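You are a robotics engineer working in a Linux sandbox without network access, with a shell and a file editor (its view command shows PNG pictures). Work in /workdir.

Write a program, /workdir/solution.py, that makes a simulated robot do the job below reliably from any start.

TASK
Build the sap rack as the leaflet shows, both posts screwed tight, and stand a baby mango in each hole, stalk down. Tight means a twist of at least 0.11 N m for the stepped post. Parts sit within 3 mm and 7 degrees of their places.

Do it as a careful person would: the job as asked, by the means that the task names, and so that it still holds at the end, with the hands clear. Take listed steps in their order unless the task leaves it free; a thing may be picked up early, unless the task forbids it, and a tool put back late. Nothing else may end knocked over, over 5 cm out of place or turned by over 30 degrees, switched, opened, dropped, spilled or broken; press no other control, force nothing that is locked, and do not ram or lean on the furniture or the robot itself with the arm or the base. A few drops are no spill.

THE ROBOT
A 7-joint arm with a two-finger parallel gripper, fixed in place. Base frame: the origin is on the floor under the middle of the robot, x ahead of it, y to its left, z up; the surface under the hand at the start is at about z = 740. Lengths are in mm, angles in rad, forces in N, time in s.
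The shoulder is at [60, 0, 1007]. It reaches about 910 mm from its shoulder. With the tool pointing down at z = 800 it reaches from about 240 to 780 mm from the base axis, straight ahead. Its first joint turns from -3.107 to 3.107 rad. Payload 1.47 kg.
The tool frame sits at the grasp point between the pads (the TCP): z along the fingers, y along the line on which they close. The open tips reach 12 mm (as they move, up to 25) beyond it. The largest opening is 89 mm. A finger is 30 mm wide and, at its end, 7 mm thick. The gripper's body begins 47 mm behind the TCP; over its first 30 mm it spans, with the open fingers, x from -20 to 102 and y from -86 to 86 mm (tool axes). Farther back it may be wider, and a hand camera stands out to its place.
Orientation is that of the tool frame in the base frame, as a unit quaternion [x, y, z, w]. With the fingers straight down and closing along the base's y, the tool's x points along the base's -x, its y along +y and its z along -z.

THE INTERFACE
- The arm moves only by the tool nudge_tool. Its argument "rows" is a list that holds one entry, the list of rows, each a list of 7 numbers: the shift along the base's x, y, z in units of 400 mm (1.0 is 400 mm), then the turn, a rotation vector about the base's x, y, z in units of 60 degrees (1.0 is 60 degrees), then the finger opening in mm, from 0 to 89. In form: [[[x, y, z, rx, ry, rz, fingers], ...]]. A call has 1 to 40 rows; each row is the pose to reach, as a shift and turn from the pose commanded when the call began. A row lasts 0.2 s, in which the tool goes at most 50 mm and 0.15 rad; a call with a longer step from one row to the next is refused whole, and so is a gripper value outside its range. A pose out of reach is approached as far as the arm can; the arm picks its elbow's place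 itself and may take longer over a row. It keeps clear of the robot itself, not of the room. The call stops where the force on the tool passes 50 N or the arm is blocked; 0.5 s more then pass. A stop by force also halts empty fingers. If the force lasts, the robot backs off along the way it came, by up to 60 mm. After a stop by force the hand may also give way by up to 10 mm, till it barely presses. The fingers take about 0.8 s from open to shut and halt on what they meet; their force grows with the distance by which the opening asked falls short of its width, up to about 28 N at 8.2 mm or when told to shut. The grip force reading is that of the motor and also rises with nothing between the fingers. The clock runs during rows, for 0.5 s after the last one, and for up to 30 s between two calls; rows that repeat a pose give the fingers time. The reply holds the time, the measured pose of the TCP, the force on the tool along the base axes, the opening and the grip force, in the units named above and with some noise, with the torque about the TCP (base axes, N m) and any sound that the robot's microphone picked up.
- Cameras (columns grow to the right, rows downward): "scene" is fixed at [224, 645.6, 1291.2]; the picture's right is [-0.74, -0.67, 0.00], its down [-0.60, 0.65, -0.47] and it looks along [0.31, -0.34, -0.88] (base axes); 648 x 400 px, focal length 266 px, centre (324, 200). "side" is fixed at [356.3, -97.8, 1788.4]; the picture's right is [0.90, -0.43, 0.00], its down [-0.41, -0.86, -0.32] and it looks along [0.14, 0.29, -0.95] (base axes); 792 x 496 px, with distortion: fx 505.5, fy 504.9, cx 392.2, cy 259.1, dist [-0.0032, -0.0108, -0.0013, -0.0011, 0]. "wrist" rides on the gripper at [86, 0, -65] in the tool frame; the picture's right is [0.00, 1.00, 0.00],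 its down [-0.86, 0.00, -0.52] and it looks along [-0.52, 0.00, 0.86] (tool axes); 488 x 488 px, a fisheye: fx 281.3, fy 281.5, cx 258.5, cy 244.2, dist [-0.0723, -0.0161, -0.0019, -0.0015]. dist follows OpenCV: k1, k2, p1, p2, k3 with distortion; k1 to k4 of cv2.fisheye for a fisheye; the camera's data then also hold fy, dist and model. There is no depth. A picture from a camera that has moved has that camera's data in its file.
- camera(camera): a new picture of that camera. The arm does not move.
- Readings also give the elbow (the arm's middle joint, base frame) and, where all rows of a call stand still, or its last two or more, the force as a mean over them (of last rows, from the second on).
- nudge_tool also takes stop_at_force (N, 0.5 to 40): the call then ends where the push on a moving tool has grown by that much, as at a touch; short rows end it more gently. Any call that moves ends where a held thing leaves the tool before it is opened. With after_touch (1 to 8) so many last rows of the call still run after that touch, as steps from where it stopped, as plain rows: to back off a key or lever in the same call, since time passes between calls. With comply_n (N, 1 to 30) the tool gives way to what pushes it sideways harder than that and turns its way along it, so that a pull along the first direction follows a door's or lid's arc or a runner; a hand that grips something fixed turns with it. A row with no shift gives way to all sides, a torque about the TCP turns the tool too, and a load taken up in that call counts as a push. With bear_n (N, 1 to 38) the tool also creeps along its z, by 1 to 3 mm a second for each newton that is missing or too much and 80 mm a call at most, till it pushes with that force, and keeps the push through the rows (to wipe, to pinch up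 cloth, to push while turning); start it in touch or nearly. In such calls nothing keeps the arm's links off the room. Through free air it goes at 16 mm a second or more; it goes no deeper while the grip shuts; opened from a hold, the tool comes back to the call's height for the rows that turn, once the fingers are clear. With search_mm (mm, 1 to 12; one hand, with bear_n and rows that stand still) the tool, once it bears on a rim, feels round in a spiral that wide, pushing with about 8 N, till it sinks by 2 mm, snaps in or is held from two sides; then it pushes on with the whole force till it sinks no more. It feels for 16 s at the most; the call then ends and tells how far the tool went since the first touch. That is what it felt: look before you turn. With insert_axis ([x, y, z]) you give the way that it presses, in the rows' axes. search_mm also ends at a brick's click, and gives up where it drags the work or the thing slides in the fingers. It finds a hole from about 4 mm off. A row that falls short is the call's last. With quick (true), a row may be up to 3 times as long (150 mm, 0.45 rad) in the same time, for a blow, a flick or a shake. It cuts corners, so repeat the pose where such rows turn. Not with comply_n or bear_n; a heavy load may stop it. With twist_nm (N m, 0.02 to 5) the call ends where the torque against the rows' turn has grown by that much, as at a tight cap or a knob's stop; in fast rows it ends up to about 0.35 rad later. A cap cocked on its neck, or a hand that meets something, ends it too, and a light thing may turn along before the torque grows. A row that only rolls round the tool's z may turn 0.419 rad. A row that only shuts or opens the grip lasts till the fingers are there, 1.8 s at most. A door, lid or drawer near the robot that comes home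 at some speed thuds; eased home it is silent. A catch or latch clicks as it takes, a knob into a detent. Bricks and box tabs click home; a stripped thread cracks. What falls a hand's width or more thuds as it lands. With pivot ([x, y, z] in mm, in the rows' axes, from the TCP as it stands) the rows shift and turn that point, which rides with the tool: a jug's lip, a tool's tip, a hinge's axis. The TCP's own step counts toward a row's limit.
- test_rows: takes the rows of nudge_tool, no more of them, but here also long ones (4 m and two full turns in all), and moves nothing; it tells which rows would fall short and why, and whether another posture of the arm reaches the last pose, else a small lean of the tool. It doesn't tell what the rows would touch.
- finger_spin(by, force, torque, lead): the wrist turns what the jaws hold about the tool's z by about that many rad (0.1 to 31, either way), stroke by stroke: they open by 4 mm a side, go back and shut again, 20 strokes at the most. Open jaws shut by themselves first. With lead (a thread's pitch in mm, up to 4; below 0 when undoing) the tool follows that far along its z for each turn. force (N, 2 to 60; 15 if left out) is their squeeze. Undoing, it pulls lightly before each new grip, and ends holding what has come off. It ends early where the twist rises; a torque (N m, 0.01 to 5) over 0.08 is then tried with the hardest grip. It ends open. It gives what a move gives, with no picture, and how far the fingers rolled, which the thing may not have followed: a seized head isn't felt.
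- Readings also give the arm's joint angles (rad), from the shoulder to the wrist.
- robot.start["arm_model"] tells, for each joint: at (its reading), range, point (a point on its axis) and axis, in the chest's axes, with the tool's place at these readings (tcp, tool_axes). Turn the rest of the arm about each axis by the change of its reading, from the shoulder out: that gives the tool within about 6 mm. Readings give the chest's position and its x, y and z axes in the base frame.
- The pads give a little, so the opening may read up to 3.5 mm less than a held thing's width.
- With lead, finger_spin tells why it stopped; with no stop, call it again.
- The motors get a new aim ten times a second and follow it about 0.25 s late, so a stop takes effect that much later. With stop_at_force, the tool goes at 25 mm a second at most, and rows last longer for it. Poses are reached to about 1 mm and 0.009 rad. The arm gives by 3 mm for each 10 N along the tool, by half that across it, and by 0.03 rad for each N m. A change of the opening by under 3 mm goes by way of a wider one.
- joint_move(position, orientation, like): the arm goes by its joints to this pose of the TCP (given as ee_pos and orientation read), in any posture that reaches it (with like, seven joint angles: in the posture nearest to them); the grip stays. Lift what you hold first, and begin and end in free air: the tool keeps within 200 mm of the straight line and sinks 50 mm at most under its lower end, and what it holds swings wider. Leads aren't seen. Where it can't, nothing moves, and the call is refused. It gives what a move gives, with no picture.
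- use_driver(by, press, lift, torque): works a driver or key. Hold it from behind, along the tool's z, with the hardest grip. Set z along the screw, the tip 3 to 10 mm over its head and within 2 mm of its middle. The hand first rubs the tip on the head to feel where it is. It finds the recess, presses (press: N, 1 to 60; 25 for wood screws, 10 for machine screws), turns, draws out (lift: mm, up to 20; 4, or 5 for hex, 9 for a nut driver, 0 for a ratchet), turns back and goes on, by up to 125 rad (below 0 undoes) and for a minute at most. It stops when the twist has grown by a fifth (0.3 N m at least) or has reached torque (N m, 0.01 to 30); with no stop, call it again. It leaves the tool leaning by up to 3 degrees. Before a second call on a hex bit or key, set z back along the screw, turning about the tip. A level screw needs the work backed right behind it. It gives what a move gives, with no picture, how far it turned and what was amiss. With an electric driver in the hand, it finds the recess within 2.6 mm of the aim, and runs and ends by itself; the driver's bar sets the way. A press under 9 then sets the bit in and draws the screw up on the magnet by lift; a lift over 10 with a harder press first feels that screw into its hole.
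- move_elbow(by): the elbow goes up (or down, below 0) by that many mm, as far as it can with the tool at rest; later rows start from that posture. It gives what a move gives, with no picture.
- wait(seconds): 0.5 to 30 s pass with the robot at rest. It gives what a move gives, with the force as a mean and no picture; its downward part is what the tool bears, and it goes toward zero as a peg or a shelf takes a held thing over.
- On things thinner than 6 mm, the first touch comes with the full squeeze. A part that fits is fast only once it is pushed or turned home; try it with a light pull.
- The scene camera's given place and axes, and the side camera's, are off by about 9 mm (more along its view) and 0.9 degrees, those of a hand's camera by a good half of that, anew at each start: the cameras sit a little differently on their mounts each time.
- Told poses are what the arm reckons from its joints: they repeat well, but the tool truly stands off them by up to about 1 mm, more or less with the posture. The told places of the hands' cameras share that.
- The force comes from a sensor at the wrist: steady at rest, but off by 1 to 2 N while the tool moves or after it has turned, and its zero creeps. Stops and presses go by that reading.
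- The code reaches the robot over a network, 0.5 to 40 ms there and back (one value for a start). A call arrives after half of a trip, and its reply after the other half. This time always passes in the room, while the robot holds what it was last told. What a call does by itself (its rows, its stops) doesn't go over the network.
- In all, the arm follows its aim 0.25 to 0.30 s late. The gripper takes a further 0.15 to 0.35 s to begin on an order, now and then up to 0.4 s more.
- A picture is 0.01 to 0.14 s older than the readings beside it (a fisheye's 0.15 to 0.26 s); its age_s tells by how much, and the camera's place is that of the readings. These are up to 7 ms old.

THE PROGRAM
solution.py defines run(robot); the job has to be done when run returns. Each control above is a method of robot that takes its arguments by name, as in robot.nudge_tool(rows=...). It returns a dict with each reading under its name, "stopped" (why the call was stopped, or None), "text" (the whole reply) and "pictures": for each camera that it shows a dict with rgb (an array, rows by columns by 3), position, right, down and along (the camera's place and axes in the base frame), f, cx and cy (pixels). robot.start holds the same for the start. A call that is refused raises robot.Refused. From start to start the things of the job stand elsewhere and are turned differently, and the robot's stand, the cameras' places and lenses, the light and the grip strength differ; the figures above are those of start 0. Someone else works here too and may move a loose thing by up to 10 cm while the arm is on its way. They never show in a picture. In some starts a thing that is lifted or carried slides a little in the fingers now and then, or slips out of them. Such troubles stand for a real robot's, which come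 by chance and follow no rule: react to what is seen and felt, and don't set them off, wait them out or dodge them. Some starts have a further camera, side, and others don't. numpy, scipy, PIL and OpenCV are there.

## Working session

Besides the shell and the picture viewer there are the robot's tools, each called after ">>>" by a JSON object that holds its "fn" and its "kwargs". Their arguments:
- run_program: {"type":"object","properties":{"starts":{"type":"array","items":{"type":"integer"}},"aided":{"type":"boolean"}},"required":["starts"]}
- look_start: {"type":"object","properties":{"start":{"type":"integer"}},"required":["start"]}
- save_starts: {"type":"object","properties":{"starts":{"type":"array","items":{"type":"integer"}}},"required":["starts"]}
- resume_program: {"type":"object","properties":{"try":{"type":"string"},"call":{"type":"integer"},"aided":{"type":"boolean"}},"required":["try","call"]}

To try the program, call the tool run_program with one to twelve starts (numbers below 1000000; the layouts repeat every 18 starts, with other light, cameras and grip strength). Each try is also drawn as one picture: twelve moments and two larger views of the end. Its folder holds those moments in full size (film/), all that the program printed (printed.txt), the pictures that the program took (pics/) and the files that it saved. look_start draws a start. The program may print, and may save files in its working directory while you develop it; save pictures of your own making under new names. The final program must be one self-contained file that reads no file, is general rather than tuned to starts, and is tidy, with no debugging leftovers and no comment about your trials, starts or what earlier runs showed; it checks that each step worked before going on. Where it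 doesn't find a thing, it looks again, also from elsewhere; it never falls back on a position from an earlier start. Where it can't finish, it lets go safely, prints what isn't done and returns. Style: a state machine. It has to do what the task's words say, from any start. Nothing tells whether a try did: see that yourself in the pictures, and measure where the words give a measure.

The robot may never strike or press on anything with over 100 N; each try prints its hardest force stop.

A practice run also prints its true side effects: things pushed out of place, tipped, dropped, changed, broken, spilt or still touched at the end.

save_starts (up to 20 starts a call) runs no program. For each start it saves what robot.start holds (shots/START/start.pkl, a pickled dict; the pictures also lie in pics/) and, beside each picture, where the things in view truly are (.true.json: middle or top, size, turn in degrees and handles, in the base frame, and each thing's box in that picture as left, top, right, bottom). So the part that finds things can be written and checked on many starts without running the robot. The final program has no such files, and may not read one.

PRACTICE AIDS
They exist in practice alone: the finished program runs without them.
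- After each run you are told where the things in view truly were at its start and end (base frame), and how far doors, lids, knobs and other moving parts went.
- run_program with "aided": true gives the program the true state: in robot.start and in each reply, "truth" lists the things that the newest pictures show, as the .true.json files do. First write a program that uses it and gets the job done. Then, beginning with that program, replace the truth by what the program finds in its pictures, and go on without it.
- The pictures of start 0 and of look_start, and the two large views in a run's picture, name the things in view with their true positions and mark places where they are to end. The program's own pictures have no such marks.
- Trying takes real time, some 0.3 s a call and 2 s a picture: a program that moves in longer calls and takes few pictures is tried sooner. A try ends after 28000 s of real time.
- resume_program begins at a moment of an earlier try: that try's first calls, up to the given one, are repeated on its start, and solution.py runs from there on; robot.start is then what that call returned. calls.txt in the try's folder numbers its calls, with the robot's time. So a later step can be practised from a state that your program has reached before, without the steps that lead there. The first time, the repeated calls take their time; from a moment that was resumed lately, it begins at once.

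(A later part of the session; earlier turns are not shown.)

```bash
cd /workdir; ls; ls src; cat build.sh; cat src/a_head.py src/b_shapes.py
```

```text
build.sh
core.py
dev.py
exp1.py
exp10.py
exp11.py
exp2.py
exp3.py
exp4.py
exp5.py
exp6.py
exp7.py
exp8.py
exp9.py
kin.py
lg.sh
lib0.py
mango.pkl
mount22.pkl
mount24.pkl
mount28.pkl
mount30.pkl
mount32.pkl
mount35.pkl
mount5.pkl
pics
runs
shapefit.py
shots
solution.py
src
start0
t1.py
t2.py
t3.py
t4.py
t5.py
t6.py
t7.py
t8.py
t9.py
tools.py
truth.py
v
a_head.py
b_shapes.py
c_vision.py
d_find.py
#!/bin/bash
cd /workdir; cat src/[a-z]_*.py > core.py
"""Builds the sap rack and stands a baby mango, stalk down, in each of its holes.

Lengths are in mm, angles in rad, forces in N. Poses are 4 x 4 matrices in the base frame.
"""
import itertools
from dataclasses import dataclass

import cv2
import numpy as np
from scipy.spatial.transform import Rotation

UP = np.array([0.0, 0.0, 1.0])


# ---------------------------------------------------------------- geometry

def pose(rotation=np.eye(3), position=(0, 0, 0)):
    T = np.eye(4)
    T[:3, :3], T[:3, 3] = rotation, position
    return T


def turn(vector):
    return Rotation.from_rotvec(vector).as_matrix()


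def turn_between(A, B):
    """The rotation vector that takes the orientation of pose A to that of pose B."""
    return Rotation.from_matrix(B[..., :3, :3] @ np.swapaxes(A[..., :3, :3], -1, -2)).as_rotvec()


def flat_pose(position, yaw):
    return pose(turn(yaw * UP), position)


def axes_pose(x, z, position):
    """The pose with this z axis and with its x axis as near to x as can be."""
    z = unit(z)
    y = unit(np.cross(z, x))
    return pose(np.column_stack([np.cross(y, z), y, z]), position)


def shifted(T, shift):
    return pose(T[:3, :3], T[:3, 3] + shift)


def stepped(T, step):
    """T after a shift and a turn about its own origin, both along the base axes."""
    return pose(turn(step[3:]) @ T[:3, :3], T[:3, 3] + step[:3])


def inverse(T):
    return pose(T[:3, :3].T, -T[:3, :3].T @ T[:3, 3])


def place(T, points):
    return np.asarray(points) @ T[:3, :3].T + T[:3, 3]


def local(T, points):
    return (np.asarray(points) - T[:3, 3]) @ T[:3, :3]


def length(v):
    return np.sqrt(np.sum(np.square(v), axis=-1))


def unit(v):
    v = np.asarray(v, float)
    return v / (length(v)[..., None] + 1e-12)


def heading(v):
    return np.arctan2(v[1], v[0])


def angle_between(a, b):
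    return np.arccos(np.clip(unit(a) @ unit(b), -1, 1))


# ---------------------------------------------------------------- shapes of the things

def block(*excess):
    """Signed distance to a solid, from how far a point lies beyond each of its bounds."""
    excess = np.broadcast_arrays(*excess)
    outside = np.sqrt(sum(np.maximum(e, 0) ** 2 for e in excess))
    return outside + np.minimum(np.maximum.reduce(excess), 0)


def span(value, low, high):
    return np.maximum(low - value, value - high)


def segment(start, end, spacing):
    start, end = np.array(start, float), np.array(end, float)
    count = max(1, int(length(end - start) / spacing))
    points = start + np.outer((np.arange(count) + 0.5) / count, end - start)
    return np.hstack([points, np.tile(unit(end - start), (count, 1))])


def circle(x, z, radius, count):
    a = (np.arange(count) + 0.5) * 2 * np.pi / count
    c, s = np.cos(a), np.sin(a)
    return np.column_stack([x + radius * c, radius * s, z + 0 * a, -s, c, 0 * a])


class Shape:
    """A rigid body: a signed distance, and edges (point, tangent) that may form its outline."""
    cue = 'light'
    middle = np.zeros(3)
    edges = np.zeros((0, 6))

    def distance(self, p):
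        raise NotImplementedError

    def outline(self, eye):
        """Points of the outline as seen from eye, with their outward normals."""
        points, ray = self.edges[:, :3], unit(self.edges[:, :3] - eye)
        normal = np.cross(self.edges[:, 3:], ray)
        clear = length(normal) > 0.25
        points, ray, normal = points[clear], ray[clear], unit(normal[clear])
        along = (ray[:, None] * np.arange(-28, 28.1, 0.8)[:, None]).astype(np.float32)

        def meets(start, rows):
            return self.distance(start[rows, None].astype(np.float32) + along[rows]).min(1) < 0

        every = np.ones(len(points), bool)
        ahead, behind = meets(points + 0.7 * normal, every), meets(points - 0.7 * normal, every)
        normal[ahead] *= -1
        rim = ahead != behind
        rim[rim] = ~meets(points + 2.5 * normal, rim)
        return points[rim], normal[rim]


class Rail(Shape):
    """A channel with five holes and an eye at each end. Origin: the middle of its underside."""
    HALF, HEIGHT, PLATE, WALL, WALL_HALF, PITCH, EYE_AT = 224.0, 18.0, 4.0, 3.6, 184.0, 76.0, 208.0

    def __init__(self, name, cue, width, hole, eye, collar, seat):
        self.name, self.cue, self.width, self.seat = name, cue, width, seat
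        self.hole, self.eye, self.collar = hole / 2, eye / 2, collar / 2
        x, y, w, edges = self.HALF, width / 2, self.WALL_HALF, []
        lower = [0] if cue == 'blue' else []        # a white rail's shaded sides show no clear lower edge
        for z in lower + [self.PLATE]:
            edges += [circle(k * self.PITCH, z, self.hole, 20) for k in range(-2, 3)]
            for s in (-1, 1):
                edges.append(segment((s * x, -y, z), (s * x, y, z), 7))
                edges += [segment((s * w, t * y, z), (s * x, t * y, z), 10) for t in (-1, 1)]
                if not collar:
                    edges.append(circle(s * self.EYE_AT, z, self.eye, 12))
        for s in (-1, 1):
            for at, z in [(y, z) for z in lower + [self.HEIGHT]] + [(y - self.WALL, self.HEIGHT)]:
                edges.append(segment((-w, s * at, z), (w, s * at, z), 12))
        self.edges = np.vstack(edges)

    def distance(self, p):
        x, y, z = np.abs(p[..., 0]), np.abs(p[..., 1]), p[..., 2]
        to_hole = np.hypot(x - self.PITCH * np.minimum(np.round(x / self.PITCH), 2), y)
        to_eye = np.hypot(x - self.EYE_AT, y)
        half = self.width / 2
        bounds = np.maximum.reduce([x - self.HALF, y - half, self.hole - to_hole, self.eye - to_eye])
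        d = np.minimum(block(bounds, span(z, 0, self.PLATE)),
                       block(x - self.WALL_HALF, span(y, half - self.WALL, half), span(z, 0, self.HEIGHT)))
        if self.collar:
            d = np.minimum(d, block(span(to_eye, self.eye, self.collar), span(z, 0, 17)))
        return d


class Tray(Shape):
    """The drip tray. Origin: the middle of its underside."""
    name = 'drip tray'
    HALF, HALF_WIDTH, HEIGHT, FLOOR, STUD_TOP = 235.0, 55.0, 16.0, 4.0, 15.0

    def __init__(self):
        x, y, z = self.HALF, self.HALF_WIDTH, self.HEIGHT - 1
        self.edges = np.vstack([part for s in (-1, 1) for part in (
            segment((15 - x, s * y, z), (x - 15, s * y, z), 10), segment((s * x, 15 - y, z), (s * x, y - 15, z), 4))])

    def distance(self, p):
        rim = np.maximum(np.abs(p[..., 0]) - self.HALF, np.abs(p[..., 1]) - self.HALF_WIDTH)
        return np.minimum(block(rim, span(p[..., 2], 0, self.FLOOR)),
                          block(span(rim, -7, 0), span(p[..., 2], 0, self.HEIGHT)))

    def outline(self, eye):
        points, tangent = self.edges[:, :3], self.edges[:, 3:]
        normal = unit(np.cross(tangent, points - eye))
        outward = np.cross(tangent, UP)
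        outward *= np.sign(np.sum(outward * points, 1))[:, None]
        return points, normal * np.sign(np.sum(normal * outward, 1))[:, None]


class Post(Shape):
    """The stepped post. Origin: the middle of its foot's underside, z toward the pin."""
    name = 'stepped post'
    cue = 'dark'
    STEPS = ((16.0, 0.0, 22.0), (10.0, 22.0, 80.0), (5.0, 80.0, 97.0), (3.0, 97.0, 102.0))
    HEIGHT, SHAFT = 102.0, 20.0
    middle = np.array([0, 0, 40.0])

    def distance(self, p):
        r = np.hypot(p[..., 0], p[..., 1])
        return np.minimum.reduce([block(r - radius, span(p[..., 2], low, high)) for radius, low, high in self.STEPS])

    def outline(self, eye):
        edges = [circle(0, z, 15.6, 18) for z in (0.4, 21.6)] + [circle(0, 79.2, 9.4, 12), circle(0, 101.7, 2.2, 6)]
        for radius, low, high in self.STEPS[:3]:
            spread = np.arccos(min(1, radius / (np.hypot(*eye[:2]) + 1e-9)))
            for a in heading(eye) + np.array([-spread, spread]):
                x, y = radius * np.cos(a), radius * np.sin(a)
                edges.append(segment((x, y, low + 1), (x, y, high - 1), 3))
        self.edges = np.vstack(edges)
        return super().outline(eye)


class Mango(Shape):
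    """A baby mango. Origin: its middle, z from the stalk to the tip, x to where both ends bend."""
    name = 'baby mango'
    cue = 'green'
    HALF, FLATNESS = 54.6, 0.9
    WIDE = (-2.0, -2.1, 5.8, -4.35, 26.6)
    BEND = (2.2, 2.75, 5.5, -0.35, -0.45)

    def __init__(self):
        t, a = np.meshgrid(np.sin(np.linspace(-1.54, 1.54, 51)), np.arange(60) * np.pi / 30, indexing='ij')
        self.grid = self.surface(t, a)
        self.normals = unit(np.cross(self.surface(t, a + 1e-4) - self.grid, self.surface(t + 1e-6, a) - self.grid))

    def surface(self, t, a):
        radius = np.polyval(self.WIDE, t) * np.sqrt(1 - t * t)
        return np.stack([np.polyval(self.BEND, t) + radius * np.cos(a), self.FLATNESS * radius * np.sin(a), self.HALF * t], -1)

    def distance(self, p):
        t = p[..., 2] / self.HALF
        wide = np.polyval(self.WIDE, np.clip(t, -1, 1))
        x, y = (p[..., 0] - np.polyval(self.BEND, np.clip(t, -1, 1))) / wide, p[..., 1] / (self.FLATNESS * wide)
        k = np.sqrt(x * x + y * y + t * t) + 1e-6
        return k * (k - 1) / (np.sqrt((x / wide) ** 2 + (y / (self.FLATNESS * wide)) ** 2 + (t / self.HALF) ** 2) + 1e-9)

    def outline(self, eye):
        points, normals = self.grid.reshape(-1, 3), self.normals.reshape(-1, 3)
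        seen = local(axes_pose([0.6, 0.7, 0.4], -eye, eye), points)
        hull = cv2.convexHull((1000 * seen[:, :2] / seen[:, 2:]).astype(np.float32), returnPoints=False)[:, 0]
        return points[hull], normals[hull]


class Leaflet(Shape):
    """A stiff sheet that leans on a strut. Origin: the middle of its lower edge, y to its back."""
    name = 'leaflet'
    cue = 'colour'
    HALF, BACK, HEIGHT, DEPTH = 210.0, 134.0, 265.0, 193.0

    def __init__(self):
        x, y, z = self.HALF, self.BACK, self.HEIGHT
        corners = [(-x, 0, 0), (x, 0, 0), (x, y, z), (-x, y, z)]
        self.edges = np.vstack([segment(corners[k - 1], corners[k], 10) for k in range(4)])

    def distance(self, p):
        front = (p[..., 2] * self.BACK - p[..., 1] * self.HEIGHT) / np.hypot(self.BACK, self.HEIGHT)
        return block(np.abs(p[..., 0]) - self.HALF, np.maximum(front, p[..., 2] - self.HEIGHT), p[..., 1] - self.DEPTH)

    def outline(self, eye):
        points = self.edges[:, :3]
        normal = unit(np.cross(self.edges[:, 3:], points - eye))
        return points, normal * np.sign(np.sum(normal * (points - points.mean(0)), 1))[:, None]


class Slab(Shape):
    """A box. Origin: the middle of its underside."""
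    name = 'slab'
    cue = 'colour'

    def __init__(self, half_x, half_y, height):
        self.half, self.height = np.array([half_x, half_y]), height
        corners = [(-half_x, -half_y, height), (half_x, -half_y, height), (half_x, half_y, height), (-half_x, half_y, height)]
        self.edges = np.vstack([segment(corners[k - 1], corners[k], 15) for k in range(4)])

    def distance(self, p):
        return block(np.abs(p[..., 0]) - self.half[0], np.abs(p[..., 1]) - self.half[1], span(p[..., 2], 0, self.height))

    outline = Leaflet.outline


REST = Rail('rest rail', 'blue', width=56.0, hole=39.5, eye=22.0, collar=0.0, seat=22.0)
GUIDE = Rail('guide rail', 'light', width=78.0, hole=62.0, eye=12.0, collar=18.0, seat=80.0)
TRAY, POST, MANGO, LEAFLET, BOARD = Tray(), Post(), Mango(), Leaflet(), Slab(450.0, 180.0, 8.0)


@dataclass(eq=False)
class Thing:
    shape: Shape
    pose: np.ndarray
    support: float = 0.0

    @property
    def at(self):
        return self.pose[:3, 3]

    @property
    def middle(self):
        return place(self.pose, self.shape.middle)

    @property
    def axis(self):
        return self.pose[:3, 2]

    def distance(self, points):
        return self.shape.distance(local(self.pose, points))
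```

```bash
cd /workdir; cat src/c_vision.py src/d_find.py
```

```text
# ---------------------------------------------------------------- pictures

CUES = {'light': (0.33, 0.33, 0.33), 'dark': (-0.1, -0.9, 0.1), 'blue': (-1, 0, 1), 'green': (-1.7, 2.4, -0.7),
        'paper': (2, -1.3, 0), 'orange': (1, -0.5, -0.5), 'colour': ((0.27, 0.27, 0.27), (-1.6, 1.6, 0), (0, 1, -1))}
CAMERA_MOUNT = axes_pose([0, 1, 0], [-0.5174, 0, 0.8557], (85.7, 0, -63.5))


def finger_reach(gap):
    """How far the fingertips stand beyond the TCP at this opening."""
    return 25 - 13 * (max(gap - 5, 0) / 84) ** 2.2


def hand_boxes(gap):
    """The fingers, their links and the palm as (low corner, high corner) in the tool frame."""
    y, tip = gap / 2, finger_reach(gap)
    side = [((-15, y, tip - 12), (15, y + 7, tip)), ((-15, y, tip - 38), (15, y + 12, tip - 12)),
            ((-15, y - 3, tip - 52), (15, y + 21, tip - 36)), ((-9, y, tip - 90), (9, y + 43, tip - 48))]
    mirrored = [((a[0], -b[1], a[2]), (b[0], -a[1], b[2])) for a, b in side]
    return side + mirrored + [((-24, y, -100), (24, y + 26, -47)) for y in (-52, -26, 0, 26)]


def sample(image, uv):
    uv = np.asarray(uv, np.float32)
    grid = uv.reshape(-1, uv.shape[-2], 2) if uv.ndim > 2 else uv[:, None]
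    values = cv2.remap(image, grid, None, cv2.INTER_LINEAR, borderMode=cv2.BORDER_CONSTANT)
    return values.reshape(uv.shape[:-1] + image.shape[2:])


class View:
    """One picture. `mount` is the correction to its camera's told pose, shared between pictures."""

    def __init__(self, picture, mount, gap=None):
        self.told = axes_pose(picture['right'], picture['along'], picture['position'])
        self.mount = mount
        self.focal = np.array([picture['f'], picture.get('fy', picture['f'])])
        self.centre = np.array([picture['cx'], picture['cy']])
        self.bend = picture['dist'][:4] if picture.get('model') == 'fisheye' else None
        self.rgb = cv2.GaussianBlur(picture['rgb'].astype(np.float32) / 255, (0, 0), 0.6)
        self.cues = {}
        self.open = np.zeros(self.rgb.shape[:2], np.float32)
        self.open[4:-4, 4:-4] = 1
        if gap is not None:
            self.mask_hand(gap)

    @property
    def pose(self):
        return self.told @ self.mount.correction

    @property
    def tool(self):
        return self.told @ inverse(CAMERA_MOUNT)

    def project(self, points):
        p = local(self.pose, points)
        if self.bend is None:
            return self.centre + self.focal * p[..., :2] / np.maximum(p[..., 2:], 1)
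        radius = length(p[..., :2]) + 1e-9
        angle = np.arctan2(radius, p[..., 2])
        bent = np.where(angle < 1.3, angle * np.polyval([*self.bend[::-1], 1], angle ** 2), 3 * angle)
        return self.centre + self.focal * p[..., :2] * (bent / radius)[..., None]

    def mask_hand(self, gap):
        rows, columns = np.indices(self.open.shape)
        self.open[np.hypot(columns - self.centre[0], rows - self.centre[1]) > 0.92 * self.focal[0]] = 0
        slack = 1.5 if self.mount.known else 6.0
        for low, high in hand_boxes(gap):
            ticks = [np.linspace(a - slack, b + slack, 4) for a, b in zip(low, high)]
            uv = self.project(place(self.tool, np.array(list(itertools.product(*ticks)))))
            cv2.fillConvexPoly(self.open, cv2.convexHull(np.round(uv).astype(np.int32)), 0)

    def cue(self, name):
        """A picture in which the named quality of a thing is high."""
        if name not in self.cues:
            self.cues[name] = np.log(self.rgb + 0.035) @ np.array(CUES[name], np.float32).T
        return self.cues[name]

    def plan(self, image, points):
        """The image at these points in space, and whether each of them is in sight."""
        uv = self.project(points)
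        return sample(image, uv), sample(self.open, uv) > 0.99


@dataclass
class Mount:
    correction: np.ndarray
    known: bool = False


# ---------------------------------------------------------------- fitting shapes to pictures

@dataclass
class Match:
    """Outline points, the pixels that each moves per mm, and how far off its edge was found."""
    points: np.ndarray
    slope: np.ndarray
    offset: np.ndarray
    strength: np.ndarray


def visible_outline(thing, view, others):
    eye = view.pose[:3, 3]
    points, normals = thing.shape.outline(local(thing.pose, eye))
    world = place(thing.pose, points)
    keep = sample(view.open, view.project(world)) > 0.99 if len(world) else np.zeros(0, bool)
    for other in others:
        if other is not thing and keep.any():
            rays = world[keep, None] + unit(eye - world[keep])[:, None] * np.arange(3, 140, 3.0)[:, None]
            keep[keep] = other.distance(rays).min(1) > 1.0
    return points[keep], normals[keep]


def match_edges(thing, view, outline, reach):
    """Looks across the outline, `reach` pixels to each side, for the picture's edges."""
    points, normals = place(thing.pose, outline[0]), outline[1] @ thing.pose[:3, :3].T
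    uv = view.project(points)
    jacobian = np.stack([view.project(points + step) - uv for step in 0.1 * np.eye(3)], -1) * 10
    tangent = np.einsum('nij,nj->ni', jacobian, unit(np.cross(normals, points - view.pose[:3, 3])))
    across = unit(np.column_stack([tangent[:, 1], -tangent[:, 0]]))
    across *= np.sign(np.einsum('ni,nij,nj->n', across, jacobian, normals))[:, None]
    ticks = np.arange(-reach - 2.5, reach + 2.6, 0.5)
    lines = uv[:, None] + ticks[:, None] * across[:, None]

    def profile(image):
        return sum(sample(image, lines + k * unit(tangent)[:, None]) for k in (-1, 0, 1)) / 3

    cue = profile(view.cue(thing.shape.cue))
    rise = cue[:, :-4] - cue[:, 4:]
    rise = length(rise) if rise.ndim == 3 else rise
    rise = (rise * (sample(view.open, lines)[:, 2:-2] > 0.99))[:, 3:-3]
    middle = ticks[5:-5]
    appeal = np.sqrt(np.maximum(rise, 0)) * np.exp(-0.5 * (middle / (reach + 1)) ** 2)
    if thing.shape is TRAY:                     # the outermost of the rim's several edges
        appeal = (rise > 0.1) * (rise >= cv2.dilate(rise, np.ones((1, 3)))) * (middle + reach + 1)
    best = np.argmax(appeal, 1)
    rows = np.arange(len(points))[:, None]
    strength = rise[rows[:, 0], best] * (best > 0) * (best < len(middle) - 1)
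    colours = profile(view.rgb)[rows, best[:, None] + np.arange(1, 10)]
    steps = np.maximum(np.einsum('nkc,nc->nk', np.diff(colours, axis=1), colours[:, -1] - colours[:, 0]), 0) ** 2
    offset = middle[best] + steps @ np.arange(-1.75, 2, 0.5) / (steps.sum(1) + 1e-12)
    return Match(points, np.einsum('ni,nij->nj', across, jacobian), offset, strength)


def held_near(start, shift, tilt, spin=None, height=None):
    """A prior that keeps a thing near a pose; tilt and spin are about its own z axis."""
    weights = np.zeros((6, 6))
    weights[:3, :3] = np.diag(1 / np.array([shift, shift, height or shift]))
    weights[3:, 3:] = np.diag(1 / np.array([tilt, tilt, spin or tilt])) @ start[:3, :3].T
    return start, weights


def fit(things, views, priors, reaches=(8, 4, 2), others=(), mount=None):
    """Moves the things (and the camera's mount, if given) till their outlines meet the pictures' edges."""
    size = 6 * len(things) + 6
    for reach in reaches:
        pairs = [(k, view, visible_outline(thing, view, others)) for k, thing in enumerate(things) for view in views]
        for _ in range(3):
            rows, offsets, weights = [np.zeros((0, size))], [[]], [[]]
            for k, view, outline in pairs:
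                if len(outline[0]) < 4:
                    continue
                m = match_edges(things[k], view, outline, reach)
                row = np.zeros((len(m.points), size))
                row[:, 6 * k:6 * k + 6] = np.hstack([m.slope, np.cross(m.points - things[k].at, m.slope)])
                if view.mount is mount:
                    R, eye = view.pose[:3, :3], view.pose[:3, 3]
                    row[:, -6:] = -np.hstack([m.slope @ R, np.cross(m.points - eye, m.slope) @ R])
                rows.append(row)
                offsets.append(m.offset)
                weights.append(np.clip(m.strength / 0.25, 0, 1))
            A, b, w = np.vstack(rows), np.concatenate(offsets), np.concatenate(weights)
            pulls = [(k, weight, np.r_[start[:3, 3] - things[k].at, turn_between(things[k].pose, start)])
                     for k, (start, weight) in enumerate(priors)]
            drift = np.zeros(6) if mount is None else -np.r_[mount.correction[:3, 3], turn_between(pose(), mount.correction)]
            pulls.append((len(things), np.diag([1 / 6] * 3 + [1 / 0.015] * 3), drift))
            H, g = np.zeros((size, size)), np.zeros(size)
            for k, weight, error in pulls:
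                H[6 * k:6 * k + 6, 6 * k:6 * k + 6] = weight.T @ weight
                g[6 * k:6 * k + 6] = weight.T @ weight @ error
            step = np.zeros(size)
            for scale in (0.6, 0.3, 0.2, 0.2):
                robust = w / (1 + ((b - A @ step) / (0.2 + scale * reach)) ** 2) ** 2
                step = np.linalg.solve(H + A.T @ (A * robust[:, None]), g + A.T @ (robust * b))
            for k, thing in enumerate(things):
                thing.pose = stepped(thing.pose, step[6 * k:6 * k + 6])
            if mount is not None:
                mount.correction = mount.correction @ stepped(pose(), step[-6:])


def edge_support(thing, view, others=()):
    """The share of the outline in sight that lies on an edge, and how many points are in sight."""
    outline = visible_outline(thing, view, others)
    if len(outline[0]) < 4:
        return 0.0, 0
    m = match_edges(thing, view, outline, 3)
    return float(np.mean(np.clip(m.strength / 0.2, 0, 1) * (np.abs(m.offset) < 1.2))), len(m.offset)


# ---------------------------------------------------------------- finding things

class Chart:
    """A square patch seen from above at any height, merged from several pictures."""

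    def __init__(self, views, centre, half, step):
        ticks = np.arange(-half, half + 1, step)
        self.views, self.step, self.levels = views, step, {}
        self.xy = np.stack(np.meshgrid(ticks + centre[0], ticks + centre[1]), -1)

    def blur(self, image, mm):
        return cv2.GaussianBlur(image, (0, 0), mm / self.step)

    def level(self, z, cue):
        """Three layers: the edges' doubled direction (two of them), and where the cue stands out."""
        if (z, cue) not in self.levels:
            points = np.dstack([self.xy, np.full(self.xy.shape[:2], z)])
            total, weights = 0, 1e-3
            for view in self.views:
                uv = view.project(points)
                seen = cv2.erode((sample(view.open, uv) > 0.99).astype(np.float32), np.ones((5, 5)))
                colours = self.blur(sample(view.cue('colour'), uv), 2)
                dx, dy = (cv2.Sobel(colours, -1, *d) / (8 * self.step) for d in ((1, 0), (0, 1)))
                xx, yy, xy = ((a * b).sum(-1) for a, b in ((dx, dx), (dy, dy), (dx, dy)))
                edges = np.dstack([xx - yy, 2 * xy]) / (xx + yy + 0.012 ** 2)[..., None]
                value = sample(view.cue(cue), uv)
                contrast = np.tanh((value - self.blur(value * seen, 35) / (self.blur(seen, 35) + 1e-6)) / 0.4)
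                sight = view.pose[:3, 3] - points
                weight = seen * np.maximum(sight[..., 2], 0) ** 2 * 300 ** 2 / length(sight) ** 4
                total, weights = total + np.dstack([edges, contrast]) * weight[..., None], weights + weight
            self.levels[z, cue] = (total / weights[..., None]).astype(np.float32)
        return self.levels[z, cue]


@dataclass
class Stance:
    """A way in which a shape rests on a level surface, and how to spot it there."""
    shape: Shape
    rest: np.ndarray
    levels: tuple
    turns: np.ndarray
    size: float
    cue: str
    cue_share: float

    def templates(self, step):
        """For each level, a picture of the shape's edge directions and of its inside less its surround."""
        count = int((self.size + 25) / step)
        ticks = np.arange(-count, count + 1) * step
        xy = np.stack(np.meshgrid(ticks, ticks), -1)
        points, normals = self.shape.outline(local(self.rest, [1, 1, 1500]))
        points, normals = place(self.rest, points), unit((normals @ self.rest[:3, :3].T)[:, :2])
        for z in self.levels:
            near = np.abs(points[:, 2] - z) < 16
            edges = np.zeros(xy.shape, np.float32)
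            for p, n in zip(np.round(points[near, :2] / step).astype(int) + count, normals[near]):
                edges[p[1], p[0]] += np.array([n[0] ** 2 - n[1] ** 2, 2 * n[0] * n[1]]) / near.sum()
            depth = self.shape.distance(local(self.rest, np.dstack([xy, np.full(xy.shape[:2], z)])))
            inside, around = depth < 0, (depth > 3) & (depth < 18)
            region = inside / max(inside.sum(), 1) - around / max(around.sum(), 1)
            yield z, np.dstack([cv2.GaussianBlur(edges, (0, 0), 0.8) * (1 - self.cue_share), region * self.cue_share]).astype(np.float32)

    def candidates(self, chart, floor, allowed, count):
        """The poses on the chart that suit this stance best."""
        best, best_yaw = np.full(chart.xy.shape[:2], -9.0), np.zeros(chart.xy.shape[:2])
        layers = [(cv2.split(chart.level(floor + z, self.cue)), template) for z, template in self.templates(chart.step)]
        for yaw in self.turns:
            score = 0
            for maps, template in layers:
                middle = (len(template) - 1) / 2
                a, b, region = cv2.split(cv2.warpAffine(template, cv2.getRotationMatrix2D((middle, middle), -np.degrees(yaw), 1), template.shape[:2]))
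                c, s = np.cos(2 * yaw), np.sin(2 * yaw)
                for image, kernel in zip(maps, (c * a - s * b, s * a + c * b, region)):
                    score = score + cv2.filter2D(image, -1, kernel, borderType=cv2.BORDER_CONSTANT) / len(layers)
            best_yaw[score > best] = yaw
            best = np.maximum(best, score)
        best[~allowed] = -9
        found = []
        while len(found) < count and best.max() > 0.08:
            peak = np.unravel_index(np.argmax(best), best.shape)
            found.append((best[peak], Thing(self.shape, flat_pose([*chart.xy[peak], floor], best_yaw[peak]) @ self.rest)))
            best[length(chart.xy - chart.xy[peak]) < 35] = -9
        return found


def turns(degrees, step):
    return np.radians(np.arange(0, degrees, step))


def lying(slope, height):
    """The pose of a long thing on its side, z along x and sloping down by `slope`, y up."""
    return axes_pose([0, 1, 0], [np.cos(slope), 0, -np.sin(slope)], (0, 0, height))


STANCES = {
    REST: [Stance(REST, pose(position=(0, 0, 6)), (8,), turns(180, 2), 228, 'blue', 0.7)],
    GUIDE: [Stance(GUIDE, pose(position=(0, 0, 6)), (8,), turns(180, 2), 228, 'light', 0.6)],
    TRAY: [Stance(TRAY, pose(), (3,), turns(180, 2), 242, 'light', 0.4)],
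    LEAFLET: [Stance(LEAFLET, pose(), (2,), turns(360, 3), 285, 'paper', 0.6)],
    MANGO: [Stance(MANGO, lying(0.105, 23.5), (24,), turns(360, 12), 56, 'green', 0.5)],
    POST: [Stance(POST, pose(), (12, 45, 70), turns(1, 1), 16, 'dark', 1.0),
           Stance(POST, lying(0.103, 14.1) @ pose(position=(0, 0, -40)), (13,), turns(360, 12), 64, 'dark', 0.7)],
}


def likeness(thing, views, others):
    """How well the pictures bear out a thing at its pose, from 0 to 1."""
    supports = [edge_support(thing, view, others) for view in views]
    return sum(share * count for share, count in supports) / max(sum(count for _, count in supports), 25)


def best_views(thing, views, others, count):
    """The pictures that show most of a thing, largest."""
    def worth(view):
        points = place(thing.pose, visible_outline(thing, view, others)[0])
        return np.sum(1 / length(points - view.pose[:3, 3]))
    ranked = sorted(((worth(view), k) for k, view in enumerate(views)), reverse=True)
    return [views[k] for value, k in ranked[:count] if value > 0.2 * ranked[0][0]]


def resting_prior(thing):
    """Leaves a thing free to slide and turn on its surface, and a little to rock."""
    rock = {MANGO: 0.12, POST: 0.02, REST: 0.15, GUIDE: 0.05}.get(thing.shape, 0.004)
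    return thing.pose, np.diag(1 / np.array([25, 25, 1 if thing.shape is TRAY else 5, rock, rock, 0.4]))


def settle(thing, views, others, reaches=(10, 5, 3, 2)):
    """Fits a resting thing, trying the ways round that look alike from afar. Gives its likeness."""
    views = best_views(thing, views, others, 3)
    ways = [thing.pose]
    if thing.shape is MANGO:
        ways += [thing.pose @ pose(turn(np.pi * UP))]
    if thing.shape in (MANGO, POST) and thing.axis[2] < 0.5:
        ways += [pose(turn(np.pi * UP) @ T[:3, :3], thing.middle - turn(np.pi * UP) @ T[:3, :3] @ thing.shape.middle) for T in ways]
    best = (-1, thing.pose)
    for way in ways:
        thing.pose = way
        fit([thing], views, [resting_prior(thing)], reaches, others)
        best = max(best, (likeness(thing, views, others), thing.pose), key=lambda pair: pair[0])
        if best[0] > 0.85:
            break
    thing.pose = best[1]
    return best[0]
```

```bash
cd /workdir; cat kin.py dev.py t8.py tools.py truth.py lib0.py
```

```text
import numpy as np
from scipy.spatial.transform import Rotation as Rot
PTS = np.array([[60,0,0],[60,0,0],[60,0,293],[112.5,0,293],[35,0,635.5],[35,0,635.5],[-41,0,732.5]], float) + [0,0,1007]
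TCP0 = np.array([-41,0,882.3+1007]); T0 = np.diag([-1.,-1,1])
LO = np.array([-3.05,-2.02,-3.05,-0.05,-3.05,-1.65,-3.05]); HI = np.array([3.05,2.05,3.05,3.15,3.05,3.1,3.05])
def fk(q):
    n=len(q); R=np.tile(np.eye(3),(n,1,1)); P=np.zeros((n,7,3)); A=np.zeros((n,7,3)); p=np.tile(PTS[0],(n,1))
    for j in range(7):
        if j: p=p+R@(PTS[j]-PTS[j-1])
        c,s=np.cos(q[:,j]),np.sin(q[:,j]); Q=np.zeros((n,3,3))
        if j%2==0: Q[:,0,0]=Q[:,1,1]=c; Q[:,1,0]=s; Q[:,0,1]=-s; Q[:,2,2]=1
        else: Q[:,0,0]=Q[:,2,2]=c; Q[:,0,2]=s; Q[:,2,0]=-s; Q[:,1,1]=1
        P[:,j]=p; A[:,j]=R[:,:,2-j%2]; R=R@Q
    return p+R@(TCP0-PTS[6]),R@T0,P,A
def ik(p,R,q,it=60):
    q=q.copy()
    for i in range(it):
        x,T,P,A=fk(q)
        e=np.hstack([(p-x)/300,Rot.from_matrix(R@T.transpose(0,2,1)).as_rotvec()])
        J=np.concatenate([np.cross(A,x[:,None]-P)/300,A],2).transpose(0,2,1)
        Jp=J.transpose(0,2,1)@np.linalg.inv(J@J.transpose(0,2,1)+(2e-3 if i<it-15 else 1e-4)*np.eye(6))
        n=np.zeros_like(q); n[:,2]=-q[:,2]*0.2*(i<it-15)
        dq=(Jp@(e[...,None]-J@n[...,None]))[...,0]+n
        q=np.clip(q+dq*np.minimum(1,0.4/(np.abs(dq).max(1,keepdims=True)+1e-9)),LO,HI)
    return q,np.linalg.norm(e,axis=1)*300
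def solve(p,R):
    n=len(p); az=np.arctan2(p[:,1],p[:,0]-60); best=np.zeros((n,7)); bc=np.full(n,1e9)
    for q7 in (-2,0,2):
        q=np.tile([0,0.3,0,1.7,0,1.1,q7],(n,1)); q[:,0]=az
        q,e=ik(p,R,q); c=e+0.05*np.abs(q[:,[2,4,6]]).sum(1)
        m=c<bc; best[m]=q[m]; bc[m]=c[m]
    return best,bc
def frame(z,x):
    z=np.array(z,float);x=np.array(x,float);return np.column_stack([x,np.cross(z,x),z])
from core import *
from tools import load, grid
import pickle, glob, time
np.set_printoptions(precision=2, suppress=True, linewidth=160)
def views_of(D, mount, tags):
    return [View(v['cam'], mount, v['read']['finger_gap']) for v in D['views'] if v['tag'] in tags]
def true_thing(t):
    c=np.array(t['centre'],float); y=np.radians(t['yaw']); n=t['name']; d=np.array([np.cos(y),np.sin(y),0])
    if n=='rest rail': return Thing(REST, flat_pose(c-[0,0,9],y))
    if n=='guide rail': return Thing(GUIDE, flat_pose(c-[0,0,9],y))
    if n=='drip tray': return Thing(TRAY, flat_pose(c-[0,0,8],y))
    if n=='sap rack board': return Thing(BOARD, flat_pose([c[0],c[1],740],y))
    if n=='sap rack leaflet': T=flat_pose([c[0],c[1],740],y); return Thing(LEAFLET, shifted(T,-96.5*T[:3,1]))
    if n=='stepped post':
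        if t['tilt']<20: return Thing(POST, flat_pose(c-[0,0,51],0))
        z=d*np.sin(np.radians(t['tilt']))+UP*np.cos(np.radians(t['tilt'])); return Thing(POST, axes_pose(UP,z,c-51*z))
    if n=='baby mango':
        z=-(d+0.1*UP); return Thing(MANGO, axes_pose(np.cross(z,UP),z,c))
def draw(view, things, others=(), s=2, crop=None):
    im=cv2.resize((np.clip(view.rgb,0,1)[:,:,::-1]*255*(0.6+0.4*view.open[...,None])).astype(np.uint8),None,fx=s,fy=s,interpolation=cv2.INTER_CUBIC)
    for t in things:
        o=visible_outline(t,view,others)
        if len(o[0])<4: continue
        m=match_edges(t,view,o,3); uv=(view.project(m.points)+.5)*s-.5
        for p,off,st in zip(uv,m.offset,m.strength):
            cv2.circle(im,tuple(int(x) for x in np.round(p*4)),5,(0,255,0) if abs(off)<1.2 and st>.1 else (0,0,255),-1,cv2.LINE_AA,2)
    if crop is not None:
        c=view.project(things[0].at if crop[0] is None else crop[0])*s; w=crop[1]
        im=cv2.getRectSubPix(im,(w,w),(float(c[0]),float(c[1])))
    return im
def mstr(m): return np.r_[m.correction[:3,3], np.degrees(turn_between(pose(),m.correction))]
from dev import *
for s in (22,24,28,30,32,35):
    D=load(f'runs/010_start{s}'); M=Mount(pose()); V=views_of(D,M,('sweep',))
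    TT=[true_thing(t) for t in D['truth']]; TT=[t for t in TT if t]
    def rep(shape,ch,floor,allowed,n):
        for st in STANCES[shape]:
            t0=time.time(); c=st.candidates(ch,floor,allowed,n); out=[]
            for sc,t in c:
                lk=settle(t,ch.views,[q for q in TT if q.shape in (LEAFLET,GUIDE) and q.shape is not shape]); out.append(f"|{sc:.2f}"); sc=lk
                cen=lambda t: place(t.pose,[0,0,45]) if shape is POST else t.at
                q=min([q for q in TT if q.shape is shape],key=lambda q:length(cen(q)-cen(t)),default=None)
                if q is None: out.append(f'{sc:.2f}?'); continue
                k=2 if shape in (POST,MANGO) else 0
                d=length((cen(q)-cen(t))[:2]); out.append(f'{sc:.2f}'+(f'({d:.1f},{np.degrees(angle_between(q.pose[:3,k],t.pose[:3,k])):.0f})' if d<40 else 'x'))
            print(s,shape.name,' '.join(out),f'{time.time()-t0:.1f}s')
    ch=Chart(V,(350,100),800,5); ok=length(ch.xy-[60,0])<950
    M=Mount(pickle.load(open(f'mount{s}.pkl','rb')),True); V=views_of(D,M,('sweep','calib'))
    tr=[t for t in TT if t.shape is TRAY][0]
    ch=Chart(V,tr.at,650,5); ok=length(ch.xy-[60,0])<950
    rep(LEAFLET,ch,740,ok&(local(tr.pose,np.dstack([ch.xy,0*ok]))[...,1]>170),5)
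    rep(TRAY,ch,748,ok,2)
    ch=Chart(V,tr.at,650,3); ok=(length(ch.xy-[60,0])<950)
    l=local(tr.pose,np.dstack([ch.xy,0*ok])); ok&=(l[...,1]>-230)
    rep(MANGO,ch,745,ok,8); rep(POST,ch,745,ok,5)
import pickle,cv2,numpy as np
def L(p,cam='wrist'): return pickle.load(open(p,'rb'))['pictures'][cam]
def bgr(c): return np.ascontiguousarray(c['rgb'][:,:,::-1])
def grid(ims,n,s=1.0,out='v/a.png'):
    h=max(i.shape[0] for i in ims); w=max(i.shape[1] for i in ims)
    ims=[cv2.copyMakeBorder(i if i.ndim==3 else cv2.cvtColor(i,cv2.COLOR_GRAY2BGR),0,h-i.shape[0],0,w-i.shape[1],cv2.BORDER_CONSTANT) for i in ims]
    while len(ims)%n: ims.append(np.zeros_like(ims[0]))
    g=np.vstack([np.hstack(ims[i:i+n]) for i in range(0,len(ims),n)])
    if s!=1: g=cv2.resize(g,None,fx=s,fy=s,interpolation=cv2.INTER_CUBIC if s>1 else cv2.INTER_AREA)
    cv2.imwrite(out,g)
def proj(c,P):
    P=np.asarray(P,float)-c['position']
    x,y,z=P@c['right'],P@c['down'],P@c['along']
    fy=c.get('fy',c['f'])
    if c.get('model')=='fisheye':
        r=np.hypot(x,y)+1e-9; t=np.arctan2(r,z); k=c['dist']; t2=t*t
        s=t*(1+t2*(k[0]+t2*(k[1]+t2*(k[2]+t2*k[3]))))/r
        return np.stack([c['cx']+c['f']*x*s,c['cy']+fy*y*s],-1)
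    return np.stack([c['cx']+c['f']*x/z,c['cy']+fy*y/z],-1)
def ortho(c,o,u,v,w,h,s):
    a,b=np.meshgrid((np.arange(int(w*s))+.5)/s-w/2,(np.arange(int(h*s))+.5)/s-h/2)
    P=np.asarray(o,float)+a[...,None]*np.asarray(u,float)+b[...,None]*np.asarray(v,float)
    m=proj(c,P).astype(np.float32)
    return cv2.remap(bgr(c),m[...,0],m[...,1],cv2.INTER_CUBIC)
def load(d):
    D=pickle.load(open(d+'/data.pkl','rb'))
    for v in D['views']: v['cam']['rgb']=cv2.imdecode(v['cam']['rgb'],1)
    return D
import json,glob
def things(i):
    T={}
    for f in glob.glob(f'/workdir/shots/{i}/pics/*.true.json'):
        for t in json.load(open(f))['things']: T[(t['name'],tuple(t['centre']))]=t
    return list(T.values())
import numpy as np, cv2, pickle
from scipy.spatial.transform import Rotation as Rot

def down(yaw, pitch=0.0):
    """yaw: heading in which the hand camera looks."""
    return Rot.from_euler('z', yaw).as_matrix() @ Rot.from_euler('y', -pitch).as_matrix() @ np.diag([-1.0, 1.0, -1.0])

class Arm:
    def __init__(s, robot):
        s.r = robot; s.last = robot.start; s.n = 0
        s.p = np.array(s.last['ee_pos'], float); s.R = Rot.from_quat(s.last['orientation']).as_matrix()
        s.g = 89.0 if s.last['finger_gap'] > 85 else 0
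    def sync(s):
        s.p = np.array(s.last['ee_pos'], float); s.R = Rot.from_quat(s.last['orientation']).as_matrix()
    def log(s, tag):
        l = s.last
        print(tag, 't', l['time'], 'p', l['ee_pos'], 'q', l['orientation'], 'F', l['contact_force'], 'T', l['wrist_torque'], 'gap', l['finger_gap'], l['gripper_force'], 'J', l['joint angles'], 'STOP' if l['stopped'] else '', l['stopped'] or '')
    def go(s, p=None, R=None, g=None, step=40, rstep=0.13, hold=0, **kw):
        p = s.p if p is None else np.array(p, float); R = s.R if R is None else R
        g = s.g if g is None else g
        rv = Rot.from_matrix(R @ s.R.T).as_rotvec(); d = p - s.p
        n = int(max(1, np.ceil(np.linalg.norm(d) / step), np.ceil(np.linalg.norm(rv) / rstep)))
        rows = [[*(d * k / n / 400), *(rv * k / n / np.radians(60)), g] for k in range(1, n + 1)]
        rows += [rows[-1]] * hold
        s.last = s.r.nudge_tool(rows=[[[float(x) for x in r] for r in rows]], **kw)
        s.g = g
        if s.last['stopped']: s.sync()
        else: s.p, s.R = p, R
        s.log('go')
        return s.last
    def pic(s, name, cam='wrist'):
        r = s.r.camera(camera=cam)
        pickle.dump(r, open(f'{name}.pkl', 'wb'))
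        return r

PTS = np.array([[60,0,0],[60,0,0],[60,0,293],[112.5,0,293],[35,0,635.5],[35,0,635.5],[-41,0,732.5]], float) + [0,0,1007]
AXS = np.array([[0,0,1],[0,1,0],[0,0,1],[0,1,0],[0,0,1],[0,1,0],[0,0,1]], float)
TCP0 = np.array([-41,0,882.3+1007]); T0 = np.diag([-1.,-1,1])
LO = np.array([-3.05,-2.02,-3.05,-0.05,-3.05,-1.65,-3.05]); HI = np.array([3.05,2.05,3.05,3.15,3.05,3.1,3.05])
def fk(q):
    R = np.eye(3); t = np.zeros(3); P=[]; A=[]
    for j in range(7):
        p = R@PTS[j]+t; a = R@AXS[j]; P.append(p); A.append(a)
        Q = Rot.from_rotvec(a*q[j]).as_matrix(); R = Q@R; t = Q@(t-p)+p
    return R@TCP0+t, R@T0, np.array(P), np.array(A)
def ik(p, R, q0=None):
    best=None
    az = np.arctan2(p[1], p[0]-60)
    for q7 in ([-2,0,2] if q0 is None else [0]):
        q = np.array([az,0.3,0,1.7,0,1.1,q7]) if q0 is None else np.array(q0,float)
        for it in range(100):
            x,T,P,A = fk(q)
            e = np.r_[(p-x)/300, Rot.from_matrix(R@T.T).as_rotvec()]
            J = np.vstack([np.cross(A,x-P).T/300, A.T])
            Jp = J.T@np.linalg.inv(J@J.T+1e-4*np.eye(6))
            n = np.zeros(7); n[2] = -q[2]*0.3
            dq = Jp@e + (np.eye(7)-Jp@J)@n*(it<80)
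            q = np.clip(q+dq*min(1,0.3/np.abs(dq).max()+1e-9), LO, HI)
        c = np.linalg.norm(e)*1000+np.abs(q[[2,4,6]]).sum()*0.1
        if best is None or c<best[0]: best=(c,q,np.linalg.norm(e))
    return best[1], best[2]
def jm(s, p, R, q=None):
    p=np.array(p,float)
    if q is None: q,e = ik(p,R)
    s.last = s.r.joint_move(position=[float(x) for x in p], orientation=[float(x) for x in Rot.from_matrix(R).as_quat()], like=[float(x) for x in q])
    s.p, s.R = p, R; print('want', np.round(q,3)); s.log('jm')
Arm.jm = jm
def call(s, name, **kw):
    s.last = getattr(s.r, name)(**kw); s.sync(); print(name, kw, '\n', s.last['text'].replace('\n',' | '))
    return s.last
Arm.call = call
def show(r, name):
    for t in r.get('truth', []):
        if name in t['name']: print('   ', t['name'], t['centre'], t['yaw'], t['tilt'], t['foot_top_z'])
import builtins
_f = open('log.txt', 'a')
def print(*a): builtins.print(*a, file=_f, flush=True)
def brief(r):
    return ' | '.join(l for l in r['text'].split('\n') if not l.startswith(('chest', 'elbow', 'joint', 'gripper_force')))
def call(s, name, **kw):
    s.last = getattr(s.r, name)(**kw); s.sync(); print(name, kw, brief(s.last))
    return s.last
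Arm.call = call
def log(s, tag):
    l = s.last
    print(tag, l['time'], l['ee_pos'], l['orientation'], 'F', l.get('mean force', l['contact_force']), 'T', l['wrist_torque'], 'g', l['finger_gap'], (l['stopped'] or '')[:60], {k: v for k, v in l.items() if k not in KEYS and not k.startswith('stopped')} or '')
KEYS = ['stopped','text','time','ee_pos','orientation','contact_force','wrist_torque','finger_gap','gripper_force','joint angles','elbow','chest position','chest axes','pictures','truth','mean force',"joints allow a turn about the tool's z of"]
Arm.log = log
```

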